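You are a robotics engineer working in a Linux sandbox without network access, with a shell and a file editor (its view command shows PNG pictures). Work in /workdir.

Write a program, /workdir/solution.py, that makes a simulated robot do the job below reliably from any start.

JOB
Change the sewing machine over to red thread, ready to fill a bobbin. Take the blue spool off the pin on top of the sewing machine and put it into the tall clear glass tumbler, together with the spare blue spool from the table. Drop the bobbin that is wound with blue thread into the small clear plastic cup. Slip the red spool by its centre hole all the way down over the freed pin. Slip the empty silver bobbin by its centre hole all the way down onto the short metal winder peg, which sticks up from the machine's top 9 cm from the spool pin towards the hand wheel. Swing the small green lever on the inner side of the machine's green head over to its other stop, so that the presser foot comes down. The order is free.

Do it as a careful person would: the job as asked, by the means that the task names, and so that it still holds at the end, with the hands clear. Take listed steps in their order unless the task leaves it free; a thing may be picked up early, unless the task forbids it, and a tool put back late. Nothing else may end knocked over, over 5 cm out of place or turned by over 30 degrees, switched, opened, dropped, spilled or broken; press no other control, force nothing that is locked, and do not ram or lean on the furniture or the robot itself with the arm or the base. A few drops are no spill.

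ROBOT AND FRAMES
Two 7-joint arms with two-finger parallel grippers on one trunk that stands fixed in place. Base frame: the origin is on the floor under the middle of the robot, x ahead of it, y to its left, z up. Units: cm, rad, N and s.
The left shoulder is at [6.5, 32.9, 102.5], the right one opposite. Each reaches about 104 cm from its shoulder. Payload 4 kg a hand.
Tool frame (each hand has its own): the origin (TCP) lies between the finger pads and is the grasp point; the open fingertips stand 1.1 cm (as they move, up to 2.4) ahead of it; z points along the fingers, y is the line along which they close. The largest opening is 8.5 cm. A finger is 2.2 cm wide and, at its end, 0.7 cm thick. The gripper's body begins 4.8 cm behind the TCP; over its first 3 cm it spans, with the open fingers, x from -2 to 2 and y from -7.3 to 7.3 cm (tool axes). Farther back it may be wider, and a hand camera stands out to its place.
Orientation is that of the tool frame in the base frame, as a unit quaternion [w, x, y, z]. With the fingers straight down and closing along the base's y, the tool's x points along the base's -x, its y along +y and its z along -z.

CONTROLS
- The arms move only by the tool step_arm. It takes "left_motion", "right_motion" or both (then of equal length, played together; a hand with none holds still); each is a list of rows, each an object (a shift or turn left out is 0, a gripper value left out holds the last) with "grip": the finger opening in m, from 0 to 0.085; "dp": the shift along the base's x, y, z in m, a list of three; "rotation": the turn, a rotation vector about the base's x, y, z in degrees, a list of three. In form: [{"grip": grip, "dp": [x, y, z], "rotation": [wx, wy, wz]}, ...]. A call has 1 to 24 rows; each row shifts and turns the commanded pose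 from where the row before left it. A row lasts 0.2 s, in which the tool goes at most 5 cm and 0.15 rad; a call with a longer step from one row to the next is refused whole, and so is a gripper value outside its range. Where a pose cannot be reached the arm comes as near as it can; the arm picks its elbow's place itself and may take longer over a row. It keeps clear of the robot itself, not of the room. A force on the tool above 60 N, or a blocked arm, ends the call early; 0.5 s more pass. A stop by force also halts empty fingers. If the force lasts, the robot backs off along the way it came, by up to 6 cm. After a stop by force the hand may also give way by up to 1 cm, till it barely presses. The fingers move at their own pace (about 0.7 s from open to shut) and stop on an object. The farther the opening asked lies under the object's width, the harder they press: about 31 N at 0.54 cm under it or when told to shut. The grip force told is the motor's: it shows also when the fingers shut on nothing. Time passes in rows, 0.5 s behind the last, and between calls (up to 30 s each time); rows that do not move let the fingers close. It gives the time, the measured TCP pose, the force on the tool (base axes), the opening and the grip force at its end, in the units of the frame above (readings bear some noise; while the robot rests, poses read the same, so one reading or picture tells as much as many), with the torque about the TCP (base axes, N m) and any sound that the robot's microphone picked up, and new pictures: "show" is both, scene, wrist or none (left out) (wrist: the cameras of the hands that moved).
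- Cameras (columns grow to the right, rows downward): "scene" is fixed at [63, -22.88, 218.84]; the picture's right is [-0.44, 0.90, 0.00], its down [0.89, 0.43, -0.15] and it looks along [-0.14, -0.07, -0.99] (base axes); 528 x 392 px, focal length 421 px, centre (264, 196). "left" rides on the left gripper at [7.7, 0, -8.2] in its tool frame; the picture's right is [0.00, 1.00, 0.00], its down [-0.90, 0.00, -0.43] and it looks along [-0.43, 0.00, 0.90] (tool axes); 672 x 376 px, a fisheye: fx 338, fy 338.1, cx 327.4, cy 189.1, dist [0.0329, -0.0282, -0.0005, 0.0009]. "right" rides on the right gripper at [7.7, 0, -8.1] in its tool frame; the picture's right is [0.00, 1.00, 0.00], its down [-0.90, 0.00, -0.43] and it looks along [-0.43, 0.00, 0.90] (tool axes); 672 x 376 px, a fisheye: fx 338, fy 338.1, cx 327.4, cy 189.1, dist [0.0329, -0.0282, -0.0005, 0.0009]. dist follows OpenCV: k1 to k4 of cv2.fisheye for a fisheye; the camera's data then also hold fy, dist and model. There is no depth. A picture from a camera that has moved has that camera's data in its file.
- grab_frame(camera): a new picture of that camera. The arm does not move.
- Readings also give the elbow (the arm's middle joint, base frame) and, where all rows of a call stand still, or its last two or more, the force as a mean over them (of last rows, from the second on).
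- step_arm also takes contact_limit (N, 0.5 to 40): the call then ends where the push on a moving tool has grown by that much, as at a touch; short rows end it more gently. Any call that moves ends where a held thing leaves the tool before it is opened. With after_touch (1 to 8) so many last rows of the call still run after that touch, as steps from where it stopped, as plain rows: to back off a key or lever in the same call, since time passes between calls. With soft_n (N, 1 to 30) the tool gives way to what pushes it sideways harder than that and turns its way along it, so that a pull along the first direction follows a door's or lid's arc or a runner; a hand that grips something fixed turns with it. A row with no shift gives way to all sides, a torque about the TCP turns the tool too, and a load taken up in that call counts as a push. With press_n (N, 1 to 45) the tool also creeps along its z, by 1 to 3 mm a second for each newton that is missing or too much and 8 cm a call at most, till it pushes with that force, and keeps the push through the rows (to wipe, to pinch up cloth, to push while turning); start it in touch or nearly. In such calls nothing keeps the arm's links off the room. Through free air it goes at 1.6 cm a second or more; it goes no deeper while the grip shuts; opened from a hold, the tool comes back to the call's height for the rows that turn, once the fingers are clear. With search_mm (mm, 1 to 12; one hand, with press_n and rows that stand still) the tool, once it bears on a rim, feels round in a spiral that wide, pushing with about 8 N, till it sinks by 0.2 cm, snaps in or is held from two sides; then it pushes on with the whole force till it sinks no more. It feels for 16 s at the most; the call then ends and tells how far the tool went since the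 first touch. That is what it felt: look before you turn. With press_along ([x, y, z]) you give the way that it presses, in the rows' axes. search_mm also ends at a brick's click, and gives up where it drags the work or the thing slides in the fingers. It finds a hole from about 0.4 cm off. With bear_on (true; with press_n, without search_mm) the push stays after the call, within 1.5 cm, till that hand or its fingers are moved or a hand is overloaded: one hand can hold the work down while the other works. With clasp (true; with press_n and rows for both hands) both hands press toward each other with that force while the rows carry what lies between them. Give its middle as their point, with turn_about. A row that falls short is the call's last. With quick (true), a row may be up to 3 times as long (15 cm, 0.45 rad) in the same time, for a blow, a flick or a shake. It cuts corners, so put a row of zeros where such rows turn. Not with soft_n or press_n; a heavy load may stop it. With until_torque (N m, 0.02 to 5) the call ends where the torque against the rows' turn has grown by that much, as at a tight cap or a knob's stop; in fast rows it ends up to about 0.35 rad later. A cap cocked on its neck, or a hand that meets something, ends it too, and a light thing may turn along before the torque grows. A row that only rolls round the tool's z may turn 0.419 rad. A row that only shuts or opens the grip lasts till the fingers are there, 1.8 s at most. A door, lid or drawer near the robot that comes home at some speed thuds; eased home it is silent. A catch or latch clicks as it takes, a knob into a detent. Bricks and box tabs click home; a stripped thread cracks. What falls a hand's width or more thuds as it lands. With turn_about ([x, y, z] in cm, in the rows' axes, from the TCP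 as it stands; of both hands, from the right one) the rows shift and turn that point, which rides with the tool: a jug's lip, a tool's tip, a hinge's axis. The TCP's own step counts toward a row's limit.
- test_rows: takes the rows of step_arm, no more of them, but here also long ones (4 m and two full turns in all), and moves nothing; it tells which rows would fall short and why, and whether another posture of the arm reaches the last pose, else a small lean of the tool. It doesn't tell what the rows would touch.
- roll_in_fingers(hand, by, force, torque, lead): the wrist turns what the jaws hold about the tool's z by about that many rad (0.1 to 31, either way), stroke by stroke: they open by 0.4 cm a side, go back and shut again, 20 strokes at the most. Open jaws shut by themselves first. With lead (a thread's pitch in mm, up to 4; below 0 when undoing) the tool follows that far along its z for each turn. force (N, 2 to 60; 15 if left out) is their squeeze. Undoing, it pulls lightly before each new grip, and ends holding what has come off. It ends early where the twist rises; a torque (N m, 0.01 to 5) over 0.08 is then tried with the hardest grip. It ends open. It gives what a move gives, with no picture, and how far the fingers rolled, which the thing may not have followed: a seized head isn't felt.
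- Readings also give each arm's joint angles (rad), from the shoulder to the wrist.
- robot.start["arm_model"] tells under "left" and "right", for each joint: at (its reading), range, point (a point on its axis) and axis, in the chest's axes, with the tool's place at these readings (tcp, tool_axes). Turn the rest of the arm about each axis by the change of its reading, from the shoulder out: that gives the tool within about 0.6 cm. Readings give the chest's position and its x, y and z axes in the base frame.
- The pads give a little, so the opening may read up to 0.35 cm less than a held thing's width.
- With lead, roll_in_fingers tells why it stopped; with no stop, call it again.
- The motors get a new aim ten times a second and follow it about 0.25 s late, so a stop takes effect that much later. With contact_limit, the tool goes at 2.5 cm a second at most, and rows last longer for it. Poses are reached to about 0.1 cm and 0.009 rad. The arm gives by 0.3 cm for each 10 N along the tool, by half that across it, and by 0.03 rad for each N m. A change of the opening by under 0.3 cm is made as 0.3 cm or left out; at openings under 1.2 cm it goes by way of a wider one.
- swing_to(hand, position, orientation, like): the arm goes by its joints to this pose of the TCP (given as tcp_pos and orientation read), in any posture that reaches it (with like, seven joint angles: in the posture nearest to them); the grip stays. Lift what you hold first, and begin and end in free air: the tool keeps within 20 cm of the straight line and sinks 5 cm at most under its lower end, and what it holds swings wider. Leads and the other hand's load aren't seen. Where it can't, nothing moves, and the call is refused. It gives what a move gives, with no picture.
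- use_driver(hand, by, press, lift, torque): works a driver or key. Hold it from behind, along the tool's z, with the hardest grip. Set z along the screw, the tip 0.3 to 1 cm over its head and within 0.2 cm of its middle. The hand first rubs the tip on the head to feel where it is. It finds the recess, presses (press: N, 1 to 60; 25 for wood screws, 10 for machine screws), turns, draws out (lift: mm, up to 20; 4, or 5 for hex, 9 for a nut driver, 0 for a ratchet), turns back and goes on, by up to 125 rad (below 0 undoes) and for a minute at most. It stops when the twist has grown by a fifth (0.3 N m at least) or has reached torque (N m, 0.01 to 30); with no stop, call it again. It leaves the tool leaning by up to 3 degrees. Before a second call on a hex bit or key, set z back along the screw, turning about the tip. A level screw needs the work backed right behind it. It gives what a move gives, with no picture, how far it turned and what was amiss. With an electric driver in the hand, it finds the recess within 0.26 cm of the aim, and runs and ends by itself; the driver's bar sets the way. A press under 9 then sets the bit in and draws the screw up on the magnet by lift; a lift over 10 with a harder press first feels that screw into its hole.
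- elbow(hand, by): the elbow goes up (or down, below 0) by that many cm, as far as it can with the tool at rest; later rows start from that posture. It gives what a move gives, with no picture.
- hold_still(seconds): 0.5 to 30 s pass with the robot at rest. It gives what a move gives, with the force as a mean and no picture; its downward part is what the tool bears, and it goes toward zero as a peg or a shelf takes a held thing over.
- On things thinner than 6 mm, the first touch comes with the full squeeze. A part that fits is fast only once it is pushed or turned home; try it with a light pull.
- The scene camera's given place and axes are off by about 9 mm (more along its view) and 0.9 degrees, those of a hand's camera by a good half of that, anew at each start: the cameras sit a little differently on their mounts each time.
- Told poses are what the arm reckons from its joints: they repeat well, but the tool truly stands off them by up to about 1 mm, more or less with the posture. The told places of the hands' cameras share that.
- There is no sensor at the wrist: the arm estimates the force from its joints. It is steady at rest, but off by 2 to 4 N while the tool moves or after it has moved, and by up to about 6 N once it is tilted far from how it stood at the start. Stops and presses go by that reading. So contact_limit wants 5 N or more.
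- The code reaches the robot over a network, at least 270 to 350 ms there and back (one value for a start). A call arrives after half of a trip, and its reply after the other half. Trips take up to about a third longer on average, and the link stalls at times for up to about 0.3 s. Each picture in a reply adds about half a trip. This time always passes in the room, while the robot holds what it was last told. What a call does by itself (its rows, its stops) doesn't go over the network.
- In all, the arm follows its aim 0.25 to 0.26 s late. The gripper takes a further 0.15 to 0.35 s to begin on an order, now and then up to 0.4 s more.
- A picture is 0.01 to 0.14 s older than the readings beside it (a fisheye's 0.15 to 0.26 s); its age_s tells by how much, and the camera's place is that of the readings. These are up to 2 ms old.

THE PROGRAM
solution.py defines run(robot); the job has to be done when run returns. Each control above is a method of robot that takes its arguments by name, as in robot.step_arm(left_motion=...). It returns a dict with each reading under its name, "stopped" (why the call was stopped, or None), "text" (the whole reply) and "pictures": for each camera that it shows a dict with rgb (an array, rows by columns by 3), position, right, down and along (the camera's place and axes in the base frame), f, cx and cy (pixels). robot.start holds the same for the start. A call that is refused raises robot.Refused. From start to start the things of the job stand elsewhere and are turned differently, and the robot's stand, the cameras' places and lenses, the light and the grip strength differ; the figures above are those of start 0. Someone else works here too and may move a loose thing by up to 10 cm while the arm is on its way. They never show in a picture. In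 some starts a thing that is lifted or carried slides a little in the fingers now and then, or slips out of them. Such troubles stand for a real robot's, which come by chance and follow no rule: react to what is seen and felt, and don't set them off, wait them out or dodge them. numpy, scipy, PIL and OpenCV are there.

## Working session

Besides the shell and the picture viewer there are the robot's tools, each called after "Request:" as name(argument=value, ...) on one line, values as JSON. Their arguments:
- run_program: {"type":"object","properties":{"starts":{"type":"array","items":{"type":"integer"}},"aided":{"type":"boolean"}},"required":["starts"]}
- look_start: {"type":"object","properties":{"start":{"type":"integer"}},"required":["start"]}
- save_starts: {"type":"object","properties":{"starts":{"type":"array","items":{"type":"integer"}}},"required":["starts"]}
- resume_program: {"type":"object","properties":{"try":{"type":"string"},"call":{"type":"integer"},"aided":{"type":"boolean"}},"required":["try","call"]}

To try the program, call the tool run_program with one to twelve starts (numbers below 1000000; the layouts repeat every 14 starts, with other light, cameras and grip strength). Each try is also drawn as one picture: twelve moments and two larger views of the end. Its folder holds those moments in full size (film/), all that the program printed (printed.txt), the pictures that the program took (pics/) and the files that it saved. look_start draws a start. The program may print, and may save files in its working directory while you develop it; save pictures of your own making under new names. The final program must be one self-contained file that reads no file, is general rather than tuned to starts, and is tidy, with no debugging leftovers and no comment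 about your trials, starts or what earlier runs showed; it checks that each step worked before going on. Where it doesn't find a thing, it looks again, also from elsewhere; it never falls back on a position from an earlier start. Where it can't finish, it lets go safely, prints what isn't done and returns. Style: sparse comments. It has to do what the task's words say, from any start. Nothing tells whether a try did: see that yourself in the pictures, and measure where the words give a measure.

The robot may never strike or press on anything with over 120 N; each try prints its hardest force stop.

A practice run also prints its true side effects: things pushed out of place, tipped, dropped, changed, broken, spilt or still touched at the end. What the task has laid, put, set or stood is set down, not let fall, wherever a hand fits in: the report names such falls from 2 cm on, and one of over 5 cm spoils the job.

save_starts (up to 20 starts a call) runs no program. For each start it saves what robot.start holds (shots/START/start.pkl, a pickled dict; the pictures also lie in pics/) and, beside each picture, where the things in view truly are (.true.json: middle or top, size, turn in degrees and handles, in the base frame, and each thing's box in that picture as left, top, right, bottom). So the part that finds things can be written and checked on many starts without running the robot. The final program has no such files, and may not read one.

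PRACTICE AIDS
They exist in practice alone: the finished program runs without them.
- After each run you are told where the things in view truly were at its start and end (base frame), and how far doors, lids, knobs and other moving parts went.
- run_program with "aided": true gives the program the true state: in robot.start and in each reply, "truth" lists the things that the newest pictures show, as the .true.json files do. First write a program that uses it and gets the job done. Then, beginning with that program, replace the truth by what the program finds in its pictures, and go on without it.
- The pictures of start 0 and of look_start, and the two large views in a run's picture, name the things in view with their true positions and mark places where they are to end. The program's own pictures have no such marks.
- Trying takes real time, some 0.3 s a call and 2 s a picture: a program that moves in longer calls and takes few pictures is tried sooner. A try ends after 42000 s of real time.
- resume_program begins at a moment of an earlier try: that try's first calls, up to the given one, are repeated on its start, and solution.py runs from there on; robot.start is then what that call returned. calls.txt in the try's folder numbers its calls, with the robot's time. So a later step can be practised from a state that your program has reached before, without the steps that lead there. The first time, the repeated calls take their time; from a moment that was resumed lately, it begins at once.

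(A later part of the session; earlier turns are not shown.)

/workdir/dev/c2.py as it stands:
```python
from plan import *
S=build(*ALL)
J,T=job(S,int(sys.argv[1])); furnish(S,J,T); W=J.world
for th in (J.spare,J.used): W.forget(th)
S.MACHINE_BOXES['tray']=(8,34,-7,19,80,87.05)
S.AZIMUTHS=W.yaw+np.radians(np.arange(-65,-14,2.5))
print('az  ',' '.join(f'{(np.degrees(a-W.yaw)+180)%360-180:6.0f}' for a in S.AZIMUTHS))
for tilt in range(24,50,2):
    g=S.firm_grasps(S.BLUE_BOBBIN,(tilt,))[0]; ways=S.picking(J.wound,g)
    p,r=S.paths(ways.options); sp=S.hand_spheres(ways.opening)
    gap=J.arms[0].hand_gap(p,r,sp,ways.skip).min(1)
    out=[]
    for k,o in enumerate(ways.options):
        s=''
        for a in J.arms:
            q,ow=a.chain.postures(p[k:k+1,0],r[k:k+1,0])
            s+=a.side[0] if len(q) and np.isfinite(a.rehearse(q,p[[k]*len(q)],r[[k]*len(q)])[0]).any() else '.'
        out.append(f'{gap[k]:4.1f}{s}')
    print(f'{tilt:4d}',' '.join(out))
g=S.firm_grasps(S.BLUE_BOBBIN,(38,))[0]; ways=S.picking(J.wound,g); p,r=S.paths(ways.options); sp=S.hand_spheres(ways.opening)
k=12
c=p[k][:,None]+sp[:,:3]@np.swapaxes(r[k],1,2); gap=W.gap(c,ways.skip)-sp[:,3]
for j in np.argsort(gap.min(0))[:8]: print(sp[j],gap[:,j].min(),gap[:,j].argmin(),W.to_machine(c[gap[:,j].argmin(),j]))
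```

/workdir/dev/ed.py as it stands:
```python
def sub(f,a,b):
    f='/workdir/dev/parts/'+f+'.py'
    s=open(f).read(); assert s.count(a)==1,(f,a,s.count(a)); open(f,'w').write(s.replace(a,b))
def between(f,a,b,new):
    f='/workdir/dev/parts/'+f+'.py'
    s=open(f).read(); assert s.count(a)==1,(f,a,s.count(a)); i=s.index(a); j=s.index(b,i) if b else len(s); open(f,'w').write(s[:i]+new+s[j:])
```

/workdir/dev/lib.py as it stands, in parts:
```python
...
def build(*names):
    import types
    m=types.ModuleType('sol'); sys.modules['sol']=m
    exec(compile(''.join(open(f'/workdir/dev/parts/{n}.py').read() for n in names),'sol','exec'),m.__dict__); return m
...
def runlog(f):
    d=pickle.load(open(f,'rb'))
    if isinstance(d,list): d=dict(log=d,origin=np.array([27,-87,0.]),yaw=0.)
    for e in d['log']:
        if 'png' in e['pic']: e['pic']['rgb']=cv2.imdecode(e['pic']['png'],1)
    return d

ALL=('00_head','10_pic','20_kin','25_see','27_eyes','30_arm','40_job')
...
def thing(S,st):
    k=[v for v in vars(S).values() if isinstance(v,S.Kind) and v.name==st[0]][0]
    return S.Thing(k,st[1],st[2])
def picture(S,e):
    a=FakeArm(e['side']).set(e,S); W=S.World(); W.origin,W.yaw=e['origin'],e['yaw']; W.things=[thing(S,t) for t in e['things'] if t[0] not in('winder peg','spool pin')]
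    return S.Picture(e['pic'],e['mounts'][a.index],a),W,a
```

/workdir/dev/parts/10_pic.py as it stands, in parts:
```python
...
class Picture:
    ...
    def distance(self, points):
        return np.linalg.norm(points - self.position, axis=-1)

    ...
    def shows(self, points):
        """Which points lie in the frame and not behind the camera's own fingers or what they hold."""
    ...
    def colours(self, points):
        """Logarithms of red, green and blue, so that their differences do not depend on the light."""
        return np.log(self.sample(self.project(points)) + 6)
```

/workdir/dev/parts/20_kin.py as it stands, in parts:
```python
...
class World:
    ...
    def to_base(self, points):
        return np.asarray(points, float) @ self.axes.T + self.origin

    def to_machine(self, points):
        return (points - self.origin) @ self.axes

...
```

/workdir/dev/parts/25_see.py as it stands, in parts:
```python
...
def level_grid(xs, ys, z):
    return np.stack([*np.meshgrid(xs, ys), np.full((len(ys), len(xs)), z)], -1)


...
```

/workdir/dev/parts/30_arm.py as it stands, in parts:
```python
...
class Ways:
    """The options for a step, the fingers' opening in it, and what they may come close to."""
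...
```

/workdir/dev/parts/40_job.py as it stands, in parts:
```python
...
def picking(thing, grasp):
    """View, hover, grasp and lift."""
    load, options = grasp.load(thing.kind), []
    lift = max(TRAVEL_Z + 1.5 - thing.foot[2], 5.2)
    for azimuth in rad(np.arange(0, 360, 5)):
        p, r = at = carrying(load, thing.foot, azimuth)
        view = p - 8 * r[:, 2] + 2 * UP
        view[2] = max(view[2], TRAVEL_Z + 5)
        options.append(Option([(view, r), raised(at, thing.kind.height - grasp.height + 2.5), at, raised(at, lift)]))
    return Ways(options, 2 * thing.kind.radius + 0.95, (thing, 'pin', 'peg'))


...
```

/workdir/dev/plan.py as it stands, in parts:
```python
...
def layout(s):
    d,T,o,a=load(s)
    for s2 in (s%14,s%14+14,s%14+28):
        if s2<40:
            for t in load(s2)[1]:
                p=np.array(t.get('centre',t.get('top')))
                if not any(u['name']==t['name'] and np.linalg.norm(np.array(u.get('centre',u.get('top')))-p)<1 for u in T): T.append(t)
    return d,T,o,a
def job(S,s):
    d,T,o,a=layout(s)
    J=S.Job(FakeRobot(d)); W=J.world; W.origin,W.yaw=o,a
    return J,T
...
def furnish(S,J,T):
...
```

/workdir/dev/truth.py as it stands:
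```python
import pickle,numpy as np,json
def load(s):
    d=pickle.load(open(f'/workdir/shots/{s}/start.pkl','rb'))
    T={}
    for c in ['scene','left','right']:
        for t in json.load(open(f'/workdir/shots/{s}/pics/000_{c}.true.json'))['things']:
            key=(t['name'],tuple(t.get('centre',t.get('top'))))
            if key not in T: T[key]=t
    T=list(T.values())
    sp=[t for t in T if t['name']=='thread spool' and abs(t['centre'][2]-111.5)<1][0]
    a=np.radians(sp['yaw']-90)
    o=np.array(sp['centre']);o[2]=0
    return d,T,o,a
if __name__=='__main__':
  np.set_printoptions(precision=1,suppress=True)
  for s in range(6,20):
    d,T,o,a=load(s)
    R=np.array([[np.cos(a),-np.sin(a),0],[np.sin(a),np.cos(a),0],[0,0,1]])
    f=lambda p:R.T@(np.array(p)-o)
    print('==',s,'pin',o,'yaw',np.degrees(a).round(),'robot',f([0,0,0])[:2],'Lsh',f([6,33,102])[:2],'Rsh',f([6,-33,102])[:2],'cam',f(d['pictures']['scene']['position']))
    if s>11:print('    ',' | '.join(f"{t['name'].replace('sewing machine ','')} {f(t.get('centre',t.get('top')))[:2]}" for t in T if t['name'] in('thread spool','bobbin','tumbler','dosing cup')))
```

View /workdir/dev/z.png

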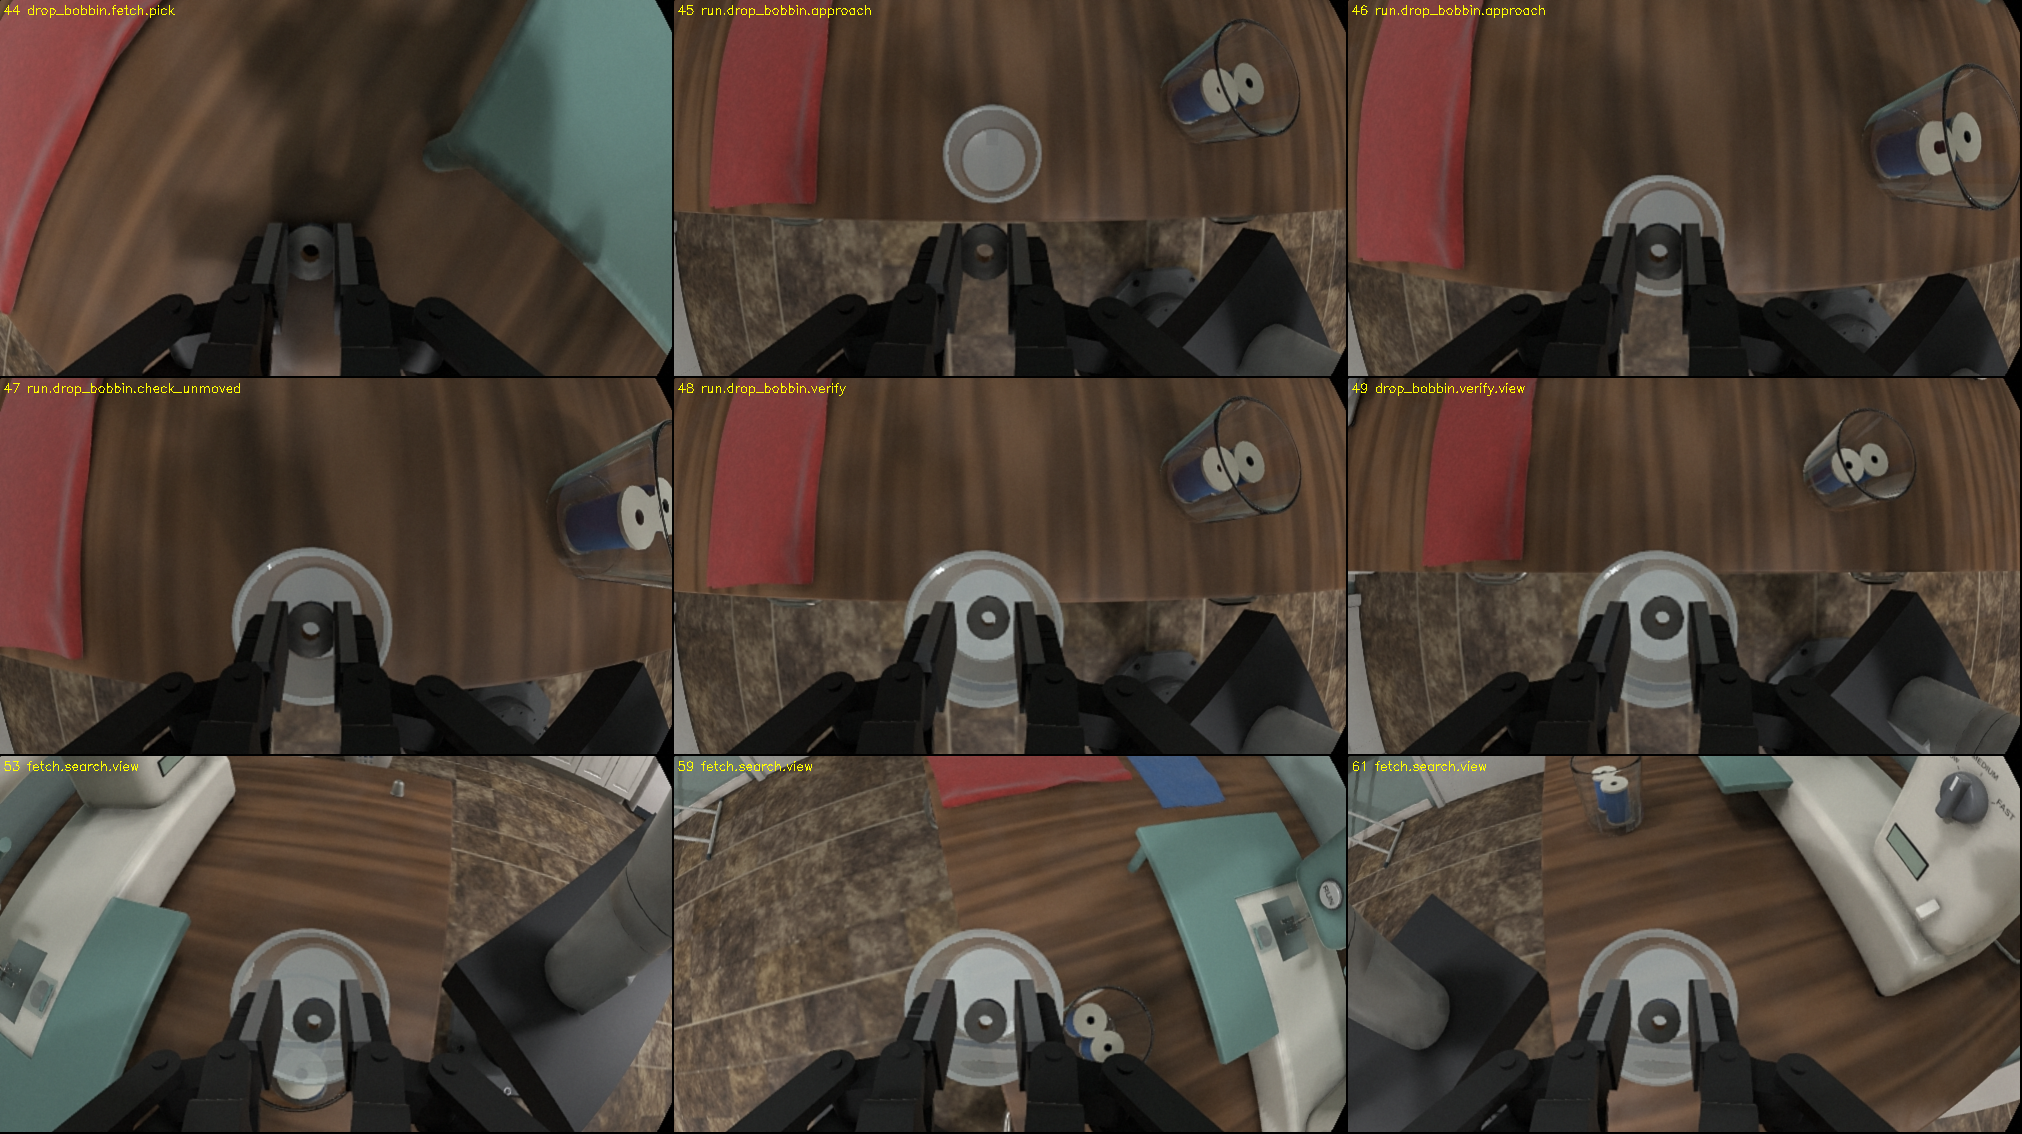

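```bash
cd /workdir/runs && sed -n 10,22p 017_start4/printed.txt | cut -c1-200; for s in 4 5 6; do echo == $s; awk '/^mount_spool/,/^drop_bobbin/' 017_start$s/printed.txt | grep -v "reach\|choose\|feel\|fetch" | cut -c1-150; done
```

```text
    reach right az -60 q [-1.74  0.26 -2.42  2.    1.14  1.62 -1.87] cpu0.2
  [6] t26 survey.circle.view r cpu0.7: blue_spool[ 0.01 -0.01] winder_peg[-0.01 -0.13]
    reach right az -46 q [-1.89 -0.67 -2.48  1.82  0.78  0.86 -2.06] cpu0.2
  [7] t30 survey.search.view r cpu0.9: tumbler[-0.05  0.13] blue_spool[0.09 0.05] blue_bobbin[0.1 0.1]
    reach right az -76 q [-1.86 -0.81 -2.54  1.48  0.4   1.45 -2.19] cpu0.1
  [8] t34 survey.search.view r cpu0.7: tumbler[-0.07  0.13] red_spool[-0.05 -0.02] empty_bobbin[-0.02 -0.05] blue_bobbin[-2.01  0.78]
   MOVED blue bobbin [-2.11  0.68  0.  ]
    reach right az -46 q [-2.27 -0.88 -2.58  1.31  0.67  0.88 -1.74] cpu0.2
  [9] t38 survey.search.view r cpu0.8: blue_spool[-0.01 -0.  ] cup[ 0.07 -0.09] blue_bobbin[ 0.03 -0.01]
   MOVED blue bobbin [ 2.03 -0.79  0.  ]
stow blue spool t 38.1
    choose ([('r', 20), ('r', 10), ('r', 29), ('r', 36), ('r', 43), ('r', 52)], ('right', 20)) cpu1.0
pick blue spool right tilt20 t 38.1
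== 4
mount_spool t 146.6
pick red spool right tilt45 t 146.6
    load[26] [-0.87  0.02  1.81] pitch 45.0 change [-0.02  0.02 -0.02] 0.0 op 2.96 err [-0.05  0.   -0.02] tilt 0 believed 0
    load[27] [-0.87  0.09  1.81] pitch 45.0 change [-0.    0.07 -0.  ] 0.0 op 2.96 err [-0.09  0.05  0.01] tilt 0 believed 0
  [27] t166 mount_spool.thread.approach r cpu0.6: winder_peg[-0.09 -0.01] spool_pin[-0.02  0.06]
    load[28] [-0.87  0.02  1.8 ] pitch 45.0 change [-0.   -0.07 -0.  ] 0.0 op 2.96 err [-0.02 -0.01 -0.  ] tilt 0 believed 0
  [28] t169 mount_spool.thread.approach r cpu0.5: 
find_hole [  0.     0.73 117.89]  t 170.8
      tap [0.18 0.   0.66] [-0.7 -0.2 -0.5]
    creep True left [-0.04  0.    0.87] lag [-0.05  0.01  0.28] F [ 1.  -0.7  6. ] cpu0.0
      tap [-0.    0.01 -0.37] [1.7 0.2 0.3]
      push 112.78 [-0.02 -0.01 -0.03] [ 1.5 -0.5 -1. ]
      push 112.4 [-0.02 -0.01 -0.02] [ 0.5 -0.3 -1.2]
      push 112.03 [-0.03  0.04 -0.01] [ 0.9  0.3 -0.7]
      push 111.66 [0.   0.05 0.01] [ 1.8 -0.3  0.1]
      push 111.26 [-0.02  0.02 -0.01] [ 3.4  0.4 -1.2]
      push 110.88 [-0.03  0.01  0.  ] [ 0.9  0.5 -1.6]
      push 110.5 [-0.03 -0.02  0.  ] [ 0.3  0.9 -0.2]
      push 110.11 [-0.01 -0.01  0.  ] [ 0.6  0.4 -0.5]
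      push 109.71 [-0.05 -0.02 -0.02] [ 2.1 -1.7 -0.2]
      push 109.31 [-0.03 -0.   -0.03] [ 1.1  0.8 -2.2]
      push 108.96 [-0.02 -0.    0.  ] [ 0.4  0.1 -0.4]
      push 108.96 [-0.03 -0.    0.39] [-0.8  1.1  7.5]
      push 108.95 [-0.02 -0.01  0.76] [-1.6  1.9 15.4]
    creep True left [-0.02 -0.01  3.85] lag [-0.02 -0.01  0.76] F [-1.6  1.9 15.4] cpu0.1
    load[29] [-0.87  0.02  1.8 ] pitch 45.0 change [0. 0. 0.] 0.0 op 2.96 err [-0.    0.04 -0.05] tilt 0 believed 0
    let_go (array([ 47.  , -56.96, 108.96]), 3.64) cpu0.0
  [30] t208 mount_spool.thread.verify r cpu0.5: winder_peg[-0.07 -0.01]
    is_seated True cpu0.0
mount_bobbin t 208.0
pick empty bobbin right tilt45 t 208.0
    load[33] [-0.81 -0.01  2.11] pitch 45.0 change [-0.02 -0.01 -0.02] 0.0 op 1.84 err [-0.    0.07  0.01] tilt 1 believed 0
    load[34] [-0.82 -0.    2.1 ] pitch 45.0 change [-0.01  0.   -0.01] 0.0 op 1.84 err [-0.05  0.02  0.  ] tilt 1 believed 0
  [34] t232 mount_bobbin.thread.approach r cpu0.5: winder_peg[-0.04 -0.  ]
    load[35] [-0.84  0.06  2.09] pitch 45.0 change [-0.02  0.06 -0.02] 0.0 op 1.84 err [-0.06  0.05  0.  ] tilt 1 believed 0
  [35] t234 mount_bobbin.thread.approach r cpu0.5: 
find_hole [ -8.02   2.85 113.89]  t 236.0
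      tap [0.18 0.04 0.7 ] [ 0.2  1.6 -1.5]
    creep True left [0.01 0.02 0.86] lag [0.01 0.02 0.28] F [ 1.6 -1.1  6.1] cpu0.0
      tap [-0.04  0.03 -0.03] [0.  1.8 4. ]
      tap [ 0.01  0.01 -0.03] [ 0.2 -0.2  5.2]
      tap [ 0.01  0.03 -0.03] [2.  0.  4.5]
      tap [-0.   -0.1  -0.03] [ 0.3 -0.7  6. ]
      tap [-0.03 -0.   -0.06] [-0.1  0.5  4.9]
      tap [ 0.07 -0.11 -0.03] [ 0.8 -0.7  4. ]
      tap [ 0.06 -0.   -0.04] [ 0.1 -1.3  4.9]
      tap [ 0.01 -0.07 -0.02] [ 1.3 -2.1  3.5]
      tap [-0.01  0.06 -0.04] [0.7 1.  2.9]
      tap [-0.03 -0.03 -0.03] [0.5 1.2 6.9]
      tap [ 0.08  0.08 -0.01] [ 1.2 -0.6  7.5]
      tap [ 0.04 -0.05 -0.03] [-0.4 -1.4  5.1]
      tap [-0.12 -0.02 -0.03] [ 0.7 -0.4  5.4]
      tap [-0.05  0.09 -0.24] [ 0.6 -0.8 -0.4]
      push 110.74 [0.04 0.05 0.2 ] [ 2.1 -0.6  2.1]
      push 110.35 [0.06 0.06 0.21] [ 0.4 -0.6  2.3]
      push 109.91 [0.06 0.07 0.16] [0.3 0.9 3.8]
      push 109.5 [0.04 0.06 0.15] [-0.6  0.8  4.3]
      push 109.43 [0.04 0.06 0.47] [-0.6  1.   9.7]
      push 109.41 [0.05 0.06 0.85] [-1.3  2.2 17.9]
    creep True left [0.05 0.06 4.01] lag [0.05 0.06 0.85] F [-1.3  2.2 17.9] cpu0.0
    load[36] [-0.82 -0.    2.11] pitch 45.0 change [ 0.02 -0.06  0.02] 0.0 op 1.8 err [-0.02  0.03 -0.01] tilt 0 believed 0
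    let_go (array([ 38.48, -54.97, 109.42]), 2.6) cpu0.0
  [37] t302 mount_bobbin.thread.verify r cpu0.4: 
    is_seated True cpu0.0
drop_bobbin t 302.1
== 5
mount_spool t 133.2
pick red spool right tilt45 t 133.2
    load[26] [-0.88 -0.02  1.8 ] pitch 45.0 change [-0.03 -0.02 -0.03] 0.0 op 2.97 err [-0.03  0.07  0.01] tilt 0 believed 0
    load[27] [-0.72 -0.01  1.72] pitch 43.3 change [ 0.16  0.01 -0.08] -1.7 op 2.97 err [0.08 0.15 0.04] tilt 0 believed 2
  [27] t156 mount_spool.thread.approach r cpu0.5: spool_pin[0.12 0.17]
    load[28] [-0.73  0.01  1.71] pitch 43.3 change [-0.01  0.01 -0.01] 0.0 op 2.97 err [0.09 0.1  0.15] tilt 1 believed 0
  [28] t158 mount_spool.thread.approach r cpu0.5: 
find_hole [ -0.5    0.28 117.74]  t 159.9
      tap [0.21 0.02 0.71] [5.2 0.1 1.7]
    creep True left [-0.04  0.07  1.06] lag [-0.04  0.07  0.33] F [ 5.8 -1.2  4.3] cpu0.0
      tap [ 0.01 -0.01 -0.14] [ 5.3 -1.3  1.5]
      push 112.94 [0.01 0.03 0.  ] [ 5.3 -2.3  0.5]
      push 112.55 [0.01 0.04 0.  ] [ 5.7 -2.2  0.4]
      push 112.14 [-0.04 -0.02 -0.01] [ 4.7 -0.7  0.6]
      push 111.76 [-0.04  0.01  0.  ] [ 5.4 -1.7 -1.5]
      push 111.31 [-0.02  0.02 -0.06] [ 4.7 -0.5 -0.7]
      push 110.97 [-0.04  0.01 -0.01] [4.5 0.2 0. ]
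      push 110.57 [-0.01  0.02 -0.02] [ 4.9 -1.1  0. ]
      push 110.19 [-0.02  0.03 -0.01] [ 5.6 -0.4 -0.6]
      push 109.77 [-0.02 -0.01 -0.03] [ 5.1 -0.2  0. ]
      push 109.44 [-0.02 -0.    0.03] [5.1 0.1 1.4]
      push 109.19 [-0.03 -0.    0.17] [ 5.5 -0.2  4.3]
      push 109.18 [-0.05 -0.    0.55] [ 5.  -0.2  8.3]
    creep True left [-0.05 -0.    4.08] lag [-0.05 -0.    0.55] F [ 5.  -0.2  8.3] cpu0.0
    load[29] [-0.74 -0.02  1.7 ] pitch 43.3 change [-0.01 -0.02 -0.01] 0.0 op 2.97 err [-0.02  0.15  0.18] tilt 1 believed 0
    let_go (array([ 73.58, -56.44, 109.19]), 3.63) cpu0.0
  [30] t194 mount_spool.thread.verify r cpu0.5: winder_peg[-0.02  0.11]
    is_seated True cpu0.0
mount_bobbin t 193.9
pick empty bobbin right tilt45 t 193.9
    load[33] [-0.64 -0.01  2.28] pitch 45.0 change [ 0.15 -0.01  0.15] 0.0 op 1.85 err [-0.03  0.06  0.04] tilt 1 believed 0
    load[34] [-0.64 -0.01  2.29] pitch 45.0 change [0.01 0.   0.01] 0.0 op 1.85 err [0.05 0.07 0.04] tilt 1 believed 0
  [34] t216 mount_bobbin.thread.approach r cpu0.6: winder_peg[0.05 0.13]
    load[35] [-0.65 -0.07  2.27] pitch 45.0 change [-0.02 -0.06 -0.02] 0.0 op 1.85 err [-0.02  0.06  0.07] tilt 1 believed 0
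  [35] t218 mount_bobbin.thread.approach r cpu0.6: 
find_hole [ -9.52   2.54 113.89]  t 220.3
      tap [ 0.14 -0.    0.73] [ 5.8 -0.4 -0.2]
    creep True left [-0.03  0.04  0.89] lag [-0.03  0.04  0.31] F [ 5.4 -1.6  4. ] cpu0.0
      tap [-0.03  0.02 -0.  ] [ 3.4 -2.   4.2]
      tap [ 0.02 -0.02 -0.  ] [ 6.4 -2.2  3.4]
      tap [ 0.05  0.02 -0.02] [ 3.4 -1.1  3.6]
      tap [-0.03 -0.03 -0.01] [ 4.8 -0.3  3.5]
      tap [ 0.   0.1 -0. ] [ 4.3 -1.8  3.1]
      tap [-0.07  0.02 -0.02] [ 3.9 -1.9  3. ]
      tap [ 0.01 -0.06 -0.02] [ 5.  -1.2  4.5]
      tap [ 0.01 -0.02 -0.02] [ 3.7 -0.9  4.3]
      tap [ 0.03  0.09 -0.01] [ 4.5 -1.2  3.9]
      tap [-0.02  0.06 -0.01] [ 3.7 -1.5  4.2]
      tap [-0.12 -0.05 -0.01] [ 4.2 -1.   4. ]
      tap [ 0.08  0.01 -0.02] [ 4.1 -1.2  3.3]
      tap [-0.01 -0.09 -0.  ] [ 5.  -0.3  3.8]
      tap [ 0.05 -0.   -0.  ] [ 4.7 -1.2  2.5]
      tap [ 0.06 -0.04 -0.  ] [ 4.2 -1.5  4. ]
      tap [-0.08  0.07 -0.16] [ 3.7 -0.7  2.7]
      push 110.92 [0.01 0.05 0.38] [ 4.3 -1.3  5.8]
      push 110.76 [0.01 0.04 0.62] [ 3.8 -1.3  7.6]
      push 110.39 [0.   0.03 0.63] [ 3.4 -1.3  7.5]
      push 109.99 [0.01 0.03 0.63] [ 3.5 -2.6  7.5]
      push 109.6 [0.   0.03 0.63] [ 4.5 -2.4  7.3]
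      push 109.43 [0.02 0.05 0.86] [ 3.7 -2.  10.7]
    creep True left [0.02 0.05 4.02] lag [0.02 0.05 0.86] F [ 3.7 -2.  10.7] cpu0.0
    load[36] [-0.65  0.02  2.28] pitch 45.0 change [0.01 0.09 0.01] 0.0 op 1.8 err [0.05 0.11 0.01] tilt 1 believed 1
    let_go (array([ 66.15, -61.09, 109.43]), 2.64) cpu0.0
  [37] t292 mount_bobbin.thread.verify r cpu0.4: 
    is_seated True cpu0.0
drop_bobbin t 291.6
== 6
mount_spool t 139.7
pick red spool left tilt45 t 139.7
    load[26] [-0.83  0.13  1.85] pitch 45.0 change [0.02 0.13 0.02] 0.0 op 2.92 err [0.18 0.   0.02] tilt 0 believed 0
    load[27] [-0.84  0.13  1.83] pitch 45.0 change [-0.02 -0.   -0.02] 0.0 op 2.92 err [ 0.06 -0.01  0.04] tilt 0 believed 0
  [27] t160 mount_spool.thread.approach l cpu0.6: winder_peg[ 0.05 -0.03] spool_pin[0.02 0.01]
    load[28] [-0.85  0.04  1.83] pitch 45.0 change [-0.   -0.09 -0.  ] -0.0 op 2.92 err [ 0.06  0.03 -0.  ] tilt 0 believed 0
  [28] t162 mount_spool.thread.approach l cpu0.5: 
find_hole [ -0.04   0.53 117.89]  t 164.6
      tap [ 0.17 -0.02  0.74] [ 0.6 -1.3  0.5]
    creep True left [-0.04 -0.04  0.89] lag [-0.03 -0.04  0.3 ] F [ 2.4 -1.   5.5] cpu0.0
      tap [ 0.02  0.03 -0.34] [-0.6 -2.   0.4]
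      push 112.76 [-0.   -0.01 -0.05] [-0.9 -1.9  0.2]
      push 112.4 [ 0.02 -0.03 -0.02] [-0.7 -1.   0.9]
      push 112.01 [-0.01 -0.03 -0.03] [ 0.1 -1.6  1.3]
      push 111.69 [ 0.01 -0.02  0.04] [-0.1 -0.8  1.6]
      push 111.24 [ 0.02 -0.05 -0.03] [ 0.8 -0.8  0.7]
      push 110.9 [ 0.01 -0.04  0.02] [ 1.3 -0.7  0.4]
      push 110.49 [-0.02 -0.04 -0.01] [ 0.6 -0.4  1.7]
      push 110.13 [0.01 0.   0.02] [-0.4 -1.3  1.3]
      push 109.7 [ 0.02 -0.01 -0.03] [ 0.8 -1.9  0.6]
      push 109.31 [-0.01 -0.02 -0.03] [ 0.6 -1.2  1.4]
      push 108.98 [ 0.01 -0.02  0.02] [ 1.3 -0.7  1. ]
      push 108.98 [-0.01 -0.04  0.41] [ 2.1 -1.   5.1]
      push 108.99 [-0.03 -0.04  0.79] [ 2.5 -0.9  8.5]
    creep True left [-0.03 -0.04  3.88] lag [-0.03 -0.04  0.79] F [ 2.5 -0.9  8.5] cpu0.1
    load[29] [-0.82  0.11  1.85] pitch 45.0 change [0.02 0.07 0.02] 0.0 op 2.92 err [ 0.06  0.03 -0.01] tilt 1 believed 1
    let_go (array([ 87.07,  26.94, 108.98]), 3.59) cpu0.0
  [30] t203 mount_spool.thread.verify l cpu0.4: winder_peg[ 0.08 -0.06]
    is_seated True cpu0.0
mount_bobbin t 203.3
pick empty bobbin left tilt45 t 203.3
    load[33] [-0.77  0.08  2.16] pitch 45.0 change [0.03 0.08 0.03] 0.0 op 2.08 err [0.12 0.05 0.  ] tilt 0 believed 0
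   REFUSED it found no way there; nothing moved
   REFUSED it found no way there; nothing moved
    load[34] [-0.8   0.07  2.13] pitch 45.0 change [-0.03 -0.01 -0.03] 0.0 op 2.08 err [ 0.06  0.03 -0.07] tilt 0 believed 0
  [34] t239 mount_bobbin.thread.approach l cpu0.5: winder_peg[ 0.01 -0.01]
    load[35] [-0.78  0.12  2.14] pitch 45.0 change [0.01 0.05 0.01] 0.0 op 2.08 err [-0.03  0.02 -0.14] tilt 0 believed 0
  [35] t241 mount_bobbin.thread.approach l cpu0.6: 
find_hole [ -8.01   2.65 113.89]  t 243.1
      tap [0.17 0.03 0.69] [-0.4 -0.5 -0.6]
    creep True left [-0.01  0.04  0.82] lag [-0.01  0.04  0.38] F [ 0.9 -1.7  4.3] cpu0.0
      tap [-0.01 -0.01 -0.25] [-0.4 -1.7  2.9]
      push 110.89 [-0.04 -0.01  0.47] [-0.1 -1.6  5.1]
      push 110.74 [-0.05  0.01  0.71] [-0.1 -1.5  6.9]
      push 110.44 [-0.05 -0.01  0.79] [-0.1 -1.1  6.6]
    creep True left [-0.05 -0.01  5.03] lag [-0.05 -0.01  0.79] F [-0.1 -1.1  6.6] cpu0.0
    load[36] [-0.8   0.1   2.12] pitch 45.0 change [-0.02 -0.03 -0.02] -0.0 op 2.08 err [-0.02 -0.01  0.01] tilt 1 believed 1
      push 110.03 [-0.05  0.    0.77] [ 0.4 -1.1  7.3]
      push 109.67 [-0.06  0.    0.79] [ 0.6 -0.2  7.5]
      push 109.38 [-0.04 -0.01  0.89] [-0.3  0.   8.1]
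      push 109.38 [-0.05 -0.01  1.27] [-0.1  0.1 11.7]
      push 109.38 [-0.06 -0.01  1.65] [-0.9  0.3 13.7]
    creep True left [-0.06 -0.01  3.96] lag [-0.06 -0.01  1.65] F [-0.9  0.3 13.7] cpu0.0
    load[37] [-0.8   0.07  2.13] pitch 45.0 change [ 0.01 -0.03  0.01] -0.0 op 2.08 err [ 0.01  0.   -0.05] tilt 1 believed 1
    let_go (array([ 85.01,  18.5 , 109.37]), 2.6) cpu0.0
  [38] t276 mount_bobbin.thread.verify l cpu0.5: 
    is_seated True cpu0.0
drop_bobbin t 276.4
```

```bash
cd /workdir/dev && python3 - <<'E'
from ed import *
sub('40_job',"return Ways(options, 2 * thing.kind.radius + 0.95, (thing, 'pin', 'peg'))","return Ways(options, 2.6 * thing.kind.radius, (thing, 'pin', 'peg'))")
E
sed -i 's/range(24,50,2)/range(30,66,3)/; /^g=S.firm_grasps(S.BLUE_BOBBIN,(38/,$d' c2.py; python3 c2.py 1; python3 - <<'E'
import sys; sys.path.insert(0,'/workdir/dev')
from plan import *
S=build(*ALL)
L=runlog('/workdir/runs/017_start1/log.pkl')['log']; e=L[-1]
J,T=job(S,1); furnish(S,J,T); W0=J.world
P,W,a=picture(S,e)
print(W.origin-W0.origin,np.degrees(W.yaw-W0.yaw))
for t in W.things: print(t.kind.name,W.to_machine(t.centre))
for t in W0.things: print('true',t.kind.name,W0.to_machine(t.centre))
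E
```

```text
az      -65    -62    -60    -58    -55    -52    -50    -48    -45    -42    -40    -38    -35    -32    -30    -28    -25    -22    -20    -18    -15
  30 -0.5.. -0.3.. -0.3.. -0.7.. -0.8.. -0.8.. -0.8.. -0.8.. -0.8.. -1.1.. -1.4.. -1.6.. -1.8.. -2.0.. -2.2.. -2.4.. -2.4.. -2.4.. -2.4.. -2.4.. -2.4.. -2.4.. -2.4.. -2.4.. -2.4.. -2.3.. -2.3.. -2.4.. -2.4.. -2.4.. -2.4.. -2.4.. -2.4.. -2.4.. -2.4.. -2.4.. -2.4.. -2.1.. -1.8.. -1.5.. -1.3.. -1.0.. -0.8.. -0.8.. -0.8.. -0.8.. -0.6.. -0.4.. -0.5.. -0.5.. -0.5.. -0.3.. -0.1..  0.0..  0.0..  0.0..  0.1..  0.1..  0.2..  0.2..  0.2..  0.2..  0.2..  0.1..  0.0..  0.0..  0.0..  0.0.. -0.2.. -0.4.. -0.5.. -0.5..
  33 -0.5.. -0.4.. -0.2.r -0.6.r -0.8.r -0.8.r -0.8.r -0.8.. -0.8.. -1.1.. -1.4.. -1.7.. -1.9.. -2.1.. -2.4.. -2.4.. -2.4.. -2.4.. -2.6.. -3.5.. -3.7.. -2.9.. -2.4.. -2.4.. -2.4.. -2.4.. -2.4.. -2.4.. -2.4.. -2.4.. -2.4.. -2.4.. -2.4.. -2.4.. -2.4.. -2.4.. -2.2.. -1.9.. -1.6.. -1.3.. -1.0.. -0.8.. -0.8.. -0.8.. -0.8.. -0.7.. -0.4.. -0.4.. -0.6.. -0.6.. -0.6.. -0.5.. -0.3.. -0.2.. -0.3.. -0.3.. -0.2.. -0.2.. -0.1..  0.1..  0.2..  0.0.. -0.1.. -0.2.. -0.2.. -0.3.. -0.3.. -0.2.. -0.3.. -0.5.. -0.6.. -0.6..
  36 -0.6.r -0.4.r -0.2.r -0.4.r -0.8.r -0.8.r -0.8.r -0.8.r -0.8.r -1.1.r -1.4.. -1.7.. -2.0.. -2.2.. -2.4.. -2.4.. -2.4.. -2.4.. -3.4.. -4.4.. -4.8.. -3.6.. -2.4.. -2.4.. -2.4.. -2.4.. -2.4.. -2.4.. -2.4.. -2.4.. -2.4.. -2.4.. -2.4.. -2.4.. -2.4.. -2.3.. -2.0.. -1.6.. -1.3.. -1.0.. -0.8.. -0.8.. -0.8.. -0.8.. -0.7.. -0.5.. -0.2.. -0.5.. -0.6.. -0.7.. -0.7.. -0.6.. -0.4.. -0.5.. -0.5.. -0.5.. -0.5.. -0.5.. -0.4.. -0.2.. -0.1.. -0.3.. -0.4.. -0.5.. -0.5.. -0.5.. -0.5.. -0.5.. -0.5.. -0.7.. -0.7.. -0.7.r
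  39 -0.6.r -0.4.r -0.3.r -0.3.r -0.7.r -0.8.r -0.8.r -0.8.r -0.8.r -1.1.r -1.4.r -1.8.. -2.1.. -2.3.. -2.4.. -2.4.. -2.4.. -3.6.. -4.3.. -5.3.. -5.3.. -4.2.. -3.1.. -2.4.. -2.4.. -2.4.. -2.4.. -2.4.. -2.4.. -2.4.. -2.4.. -2.4.. -2.4.. -2.4.. -2.4.. -2.1.. -1.8.. -1.4.. -1.1.. -0.8.. -0.8.. -0.8.. -0.8.. -0.8.. -0.6.. -0.3.. -0.4.. -0.5.. -0.7.. -0.8.. -0.8.. -0.8.. -0.6.. -0.7.. -0.8.. -0.8.. -0.8.. -0.8.. -0.7.. -0.6.. -0.5.. -0.6.. -0.7.. -0.8.. -0.8l. -0.8l. -0.8l. -0.7l. -0.7l. -0.8l. -0.8lr -0.8.r
  42 -0.7lr -0.6.r -0.3.r -0.2.r -0.6.r -0.8.r -0.8.r -0.8.r -0.8.r -1.1.r -1.5.r -1.8.r -2.2.. -2.4.. -2.4.. -2.4.. -3.3.. -4.7.. -5.1.. -5.3.. -5.3.. -5.1.. -3.8.. -2.4.. -2.4.. -2.4.. -2.4.. -2.4.. -2.4.. -2.4.. -2.4.. -2.4.. -2.4.. -2.4.. -2.3.. -2.0.. -1.6.. -1.2.. -0.9.. -0.8.. -0.8.. -0.8.. -0.8.. -0.7.. -0.4.. -0.3.. -0.5.. -0.6.. -0.7.. -0.8.. -0.8.. -0.8.. -0.9.. -1.0.. -1.1.. -1.1.. -1.1.. -1.1.. -1.0.. -0.9.. -0.8.. -0.9.. -1.0.. -1.1l. -1.1l. -1.1l. -1.0l. -1.0l. -0.8l. -0.8lr -0.8lr -0.8lr
  45 -0.8lr -0.8lr -0.3.r -0.1.r -0.6.r -0.8.r -0.9.r -1.0.r -1.0.r -1.1.r -1.5.r -2.1.r -2.8.. -2.8.. -2.8.. -2.8.. -4.0.. -5.3.. -5.3.. -5.3.. -5.3.. -5.3.. -4.3.. -2.8.. -2.8.. -2.8.. -2.8.. -2.8.. -2.8.. -2.4.. -2.4.. -2.4.. -2.4.. -2.4.. -2.2.. -1.8.. -1.4.. -1.0.. -0.8.. -0.8.. -0.8.. -0.8.. -0.8.. -0.5.. -0.3.. -0.3.. -0.5.. -0.8.. -0.8.. -0.8.. -0.8.. -0.9.. -1.1.. -1.3.. -1.3.. -1.4.. -1.4.. -1.4.. -1.3.. -1.2.. -1.1.. -1.2l. -1.3l. -1.4l. -1.4l. -1.4l. -1.3l. -1.2l. -1.1lr -0.8lr -0.8lr -0.8lr
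  48 -0.8lr -0.7lr -0.2lr  0.0.r -0.6.r -0.8.r -1.1.r -1.3.r -1.3.r -1.3.r -1.6.r -2.2.r -3.2.. -3.2.. -3.2.. -3.2.. -4.7.. -5.3.. -5.3.. -5.3.. -5.3.. -5.3.. -4.8.. -3.4.. -3.2.. -3.2.. -3.2.. -3.2.. -3.2.. -2.6.. -2.4.. -2.4.. -2.4.. -2.4.. -2.0.. -1.6.. -1.2.. -0.8.. -0.8.. -0.8.. -0.8.. -0.8.. -0.6.. -0.4.. -0.3.. -0.3.. -0.4.. -0.8.. -0.8.. -0.8.. -0.8.. -1.1.. -1.4.. -1.5.. -1.6.. -1.6.. -1.6.. -1.6.. -1.6.. -1.5.. -1.4.. -1.5l. -1.6l. -1.6l. -1.6l. -1.6l. -1.6l. -1.5l. -1.3lr -1.0lr -0.8lr -0.8lr
  51 -0.8lr -0.6lr -0.1lr  0.2.r -0.4.r -0.8.r -1.3.r -1.7.r -1.7.r -1.7.r -1.9.r -2.4.r -3.2.. -3.2.. -3.2.. -3.2.. -5.3.. -5.3.. -5.3.. -5.3.. -5.3.. -5.3.. -5.3.. -3.9.. -3.2.. -3.2.. -3.2.. -3.2.. -3.2.. -3.0.. -2.6.. -2.4.. -2.4.. -2.3.. -1.9.. -1.6.. -1.1.. -0.8.. -0.8.. -0.8.. -0.8.. -0.8.. -0.5.. -0.4.. -0.4.. -0.3.. -0.3.. -0.8.. -0.8.. -0.8.. -0.9.. -1.3.. -1.6.. -1.8.. -1.8.. -1.8.. -1.8.. -1.8.. -1.8.. -1.8.. -1.9l. -1.8l. -1.8l. -1.8l. -1.8l. -1.8l. -1.8l. -1.7lr -1.5lr -1.2lr -0.8lr -0.8lr
  54 -0.8lr -0.6lr -0.2lr  0.2lr -0.4.r -0.8.r -1.3.r -2.0.r -2.0.r -2.0.r -2.1.r -2.8.r -3.3.. -3.5.. -3.5.. -4.3.. -5.3.. -5.3.. -5.3.. -5.3.. -5.3.. -5.3.. -5.3.. -4.3.. -3.5.. -3.5.. -3.5.. -3.5.. -3.5.. -3.4.. -2.9.. -2.4.. -2.4.. -2.2.. -2.0.. -1.6.. -0.9.. -0.8.. -0.8.. -0.8.. -0.8.. -0.6.. -0.5.. -0.4.. -0.4.. -0.3.. -0.3.. -0.8.. -0.8.. -0.8.. -1.0.. -1.4.. -1.8.. -2.1.. -2.1.. -2.1.. -2.1.. -2.1.. -2.1.. -2.1.. -2.1l. -2.1l. -2.1l. -2.1l. -2.1l. -2.1l. -2.1l. -2.0lr -1.7lr -1.3lr -0.8lr -0.8lr
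  57 -0.8lr -0.6lr -0.5lr -0.4lr -0.3.r -0.8.r -1.2.r -1.9.r -2.0.r -2.0.r -2.3.r -3.1.r -3.7.. -3.9.. -4.0.. -5.1.. -5.3.. -5.3.. -5.3.. -5.3.. -5.3.. -5.3.. -5.3.. -4.6.. -3.9.. -3.9.. -3.9.. -3.9.. -3.9.. -3.7.. -3.1.. -2.4.. -2.4.. -2.1.. -2.0.. -1.4.. -0.8.. -0.8.. -0.8.. -0.8.. -0.8.. -0.5.. -0.5.. -0.4.. -0.4.. -0.2.. -0.4.. -0.7.. -0.8.. -0.8.. -1.0.. -1.5.. -1.9.. -2.3.. -2.4.. -2.4.. -2.4.. -2.4.. -2.4.. -2.4l. -2.3l. -2.4l. -2.4l. -2.4l. -2.4l. -2.4l. -2.4l. -2.2lr -1.8lr -1.3lr -0.9lr -0.8lr
  60 -0.8lr -1.3lr -1.5lr -1.5lr -1.0lr -0.8.r -1.1.r -1.9.r -2.0.r -2.0.r -2.4.r -3.3.. -4.0.. -4.4.. -4.4.. -5.3.. -5.3.. -5.3.. -5.3.. -5.3.. -5.3.. -5.3.. -5.3.. -4.4.. -4.4.. -4.4.. -4.4.. -4.4.. -4.4.. -3.9.. -3.1.. -2.4.. -2.4.. -2.0.. -2.0.. -1.2.. -0.8.. -0.8.. -0.8.. -0.8.. -0.6.. -0.5.. -0.5.. -0.4.. -0.4.. -0.2.. -0.4.. -0.8.. -0.8.. -0.8.. -1.0.. -1.5.. -2.0.. -2.4.. -2.4.. -2.4.. -2.6.. -2.6.. -2.6.. -2.6l. -2.6l. -2.6l. -2.6l. -2.6l. -2.5l. -2.4l. -2.4l. -2.3lr -1.8lr -1.3lr -0.8lr -0.8lr
  63 -1.5lr -2.3lr -2.6lr -2.5lr -2.0lr -1.1.r -1.1.r -1.8.r -2.0.r -2.0.r -2.8.r -3.5.. -4.2.. -4.6.. -4.6.. -5.3.. -5.3.. -5.3.. -5.3.. -5.3.. -5.3.. -5.3.. -5.3.. -4.6.. -4.6.. -4.6.. -4.6.. -4.6.. -4.6.. -3.9.. -3.0.. -2.4.. -2.4.. -2.0.. -1.8.. -1.0.. -0.8.. -0.8.. -0.8.. -0.8.. -0.6.. -0.6.. -0.5.. -0.5.. -0.4.. -0.2.. -0.3.. -0.8.. -0.8.. -0.8.. -1.2.. -1.5.. -2.0.. -2.4.. -2.4.. -2.7.. -3.0.. -3.1.. -3.1.. -3.1l. -3.1l. -3.1l. -3.1l. -3.1l. -2.9l. -2.5l. -2.4lr -2.3lr -1.8lr -1.3lr -1.1lr -0.8lr
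[-0.25 -0.01  0.  ] -358.8477977255077
tumbler [13.54 34.93 84.6 ]
cup [35.95 28.67 82.6 ]
blue bobbin [33.55 21.04 80.58]
red spool [  0.1   -0.25 111.6 ]
empty bobbin [ -8.36   1.98 109.98]
true blue spool [  0.    0.  111.5]
true tumbler [12.8  35.43 84.6 ]
true blue spool [25.31 27.86 82.5 ]
true blue bobbin [33.02 21.99 80.6 ]
true cup [35.21 29.7  82.6 ]
true red spool [-1.48 35.14 82.5 ]
true empty bobbin [ 5.37 32.24 80.6 ]
```

```bash
cd /workdir/dev && cat > c5.py <<'E'
from plan import *
S=build(*ALL)
rows=[]
for f in sorted(glob.glob('../runs/01[67]_start*/log.pkl')):
    s=int(f.split('start')[1].split('/')[0])
    d,T,o,a=layout(s)
    L=runlog(f)['log']; M=L[-1]['mounts']
    print(f,'yaw err',round((np.degrees(L[-1]['yaw']-a)+180)%360-180,2),L[-1]['origin']-o)
    for k,e in enumerate(L[:48]):
        if e['side']=='scene' or k<7: continue
        e['mounts']=M
        P,W,arm=picture(S,e); W.origin,W.yaw=o,a
        xs=np.arange(14,32.1,1.); ys=np.arange(17,21,0.05)
        g=W.to_base(S.level_grid(xs,ys,87))
        ok=P.shows(g[[0,40,-1]]).all(0)&(P.distance(g[40])<45)
        if ok.sum()<8: continue
        gr=P.colours(g)@[-1,1,0]
        from scipy import ndimage
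        st=-ndimage.gaussian_filter1d(gr,3,0,order=1)
        y=ys[st.argmax(0)]; good=ok&(gr[:8].mean(0)>0.05)&(gr[-8:].mean(0)<-0.05)
        if good.sum()<6: continue
        eye=W.to_machine(P.position); sl=(eye[1]-19)/(eye[2]-87)
        rows.append((sl,np.median(y[good]),np.std(y[good]),good.sum(),s,k))
rows=np.array(rows); rows=rows[np.argsort(rows[:,0])]
for c in np.array_split(rows,14): print(f'slope {c[:,0].mean():.2f} y {np.median(c[:,1]):.2f} sd {c[:,1].std():.2f} min {c[:,1].min():.2f} max {c[:,1].max():.2f} within {np.median(c[:,2]):.2f} n {len(c)}')
E
python3 c5.py
```

```text
../runs/016_start0/log.pkl yaw err 0.42 [-0.04 -0.06  0.  ]
../runs/016_start1/log.pkl yaw err 0.92 [-0.25 -0.05  0.  ]
../runs/016_start2/log.pkl yaw err 1.39 [-0.18  0.09  0.  ]
../runs/016_start3/log.pkl yaw err 0.16 [-0.02  0.05  0.  ]
../runs/017_start0/log.pkl yaw err 0.46 [-0.05 -0.07  0.  ]
../runs/017_start1/log.pkl yaw err 1.15 [-0.25 -0.01  0.  ]
../runs/017_start4/log.pkl yaw err 0.79 [ 0.01 -0.01  0.  ]
../runs/017_start5/log.pkl yaw err 0.43 [0.05 0.17 0.  ]
../runs/017_start6/log.pkl yaw err 0.31 [-0.15  0.1   0.  ]
../runs/017_start7/log.pkl yaw err 0.66 [-0.07 -0.01  0.  ]
slope -0.10 y 19.05 sd 0.08 min 18.90 max 19.25 within 0.02 n 11
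slope 0.19 y 19.05 sd 0.07 min 18.95 max 19.20 within 0.02 n 11
slope 0.35 y 19.13 sd 0.08 min 19.05 max 19.30 within 0.15 n 10
slope 0.43 y 19.20 sd 0.05 min 19.10 max 19.30 within 0.36 n 10
slope 0.53 y 19.25 sd 0.05 min 19.15 max 19.35 within 0.12 n 10
slope 0.55 y 19.25 sd 0.10 min 19.25 max 19.58 within 0.35 n 10
slope 0.61 y 19.28 sd 0.08 min 19.10 max 19.43 within 0.10 n 10
slope 0.68 y 19.39 sd 0.05 min 19.25 max 19.45 within 0.15 n 10
slope 0.74 y 19.31 sd 0.10 min 19.15 max 19.50 within 0.17 n 10
slope 0.77 y 19.40 sd 0.07 min 19.25 max 19.50 within 0.02 n 10
slope 0.84 y 19.45 sd 0.04 min 19.40 max 19.50 within 0.03 n 10
slope 0.95 y 19.43 sd 0.09 min 19.30 max 19.60 within 0.03 n 10
slope 1.14 y 19.65 sd 0.09 min 19.55 max 19.80 within 0.05 n 10
slope 1.34 y 19.83 sd 0.15 min 19.45 max 19.95 within 0.04 n 10
```

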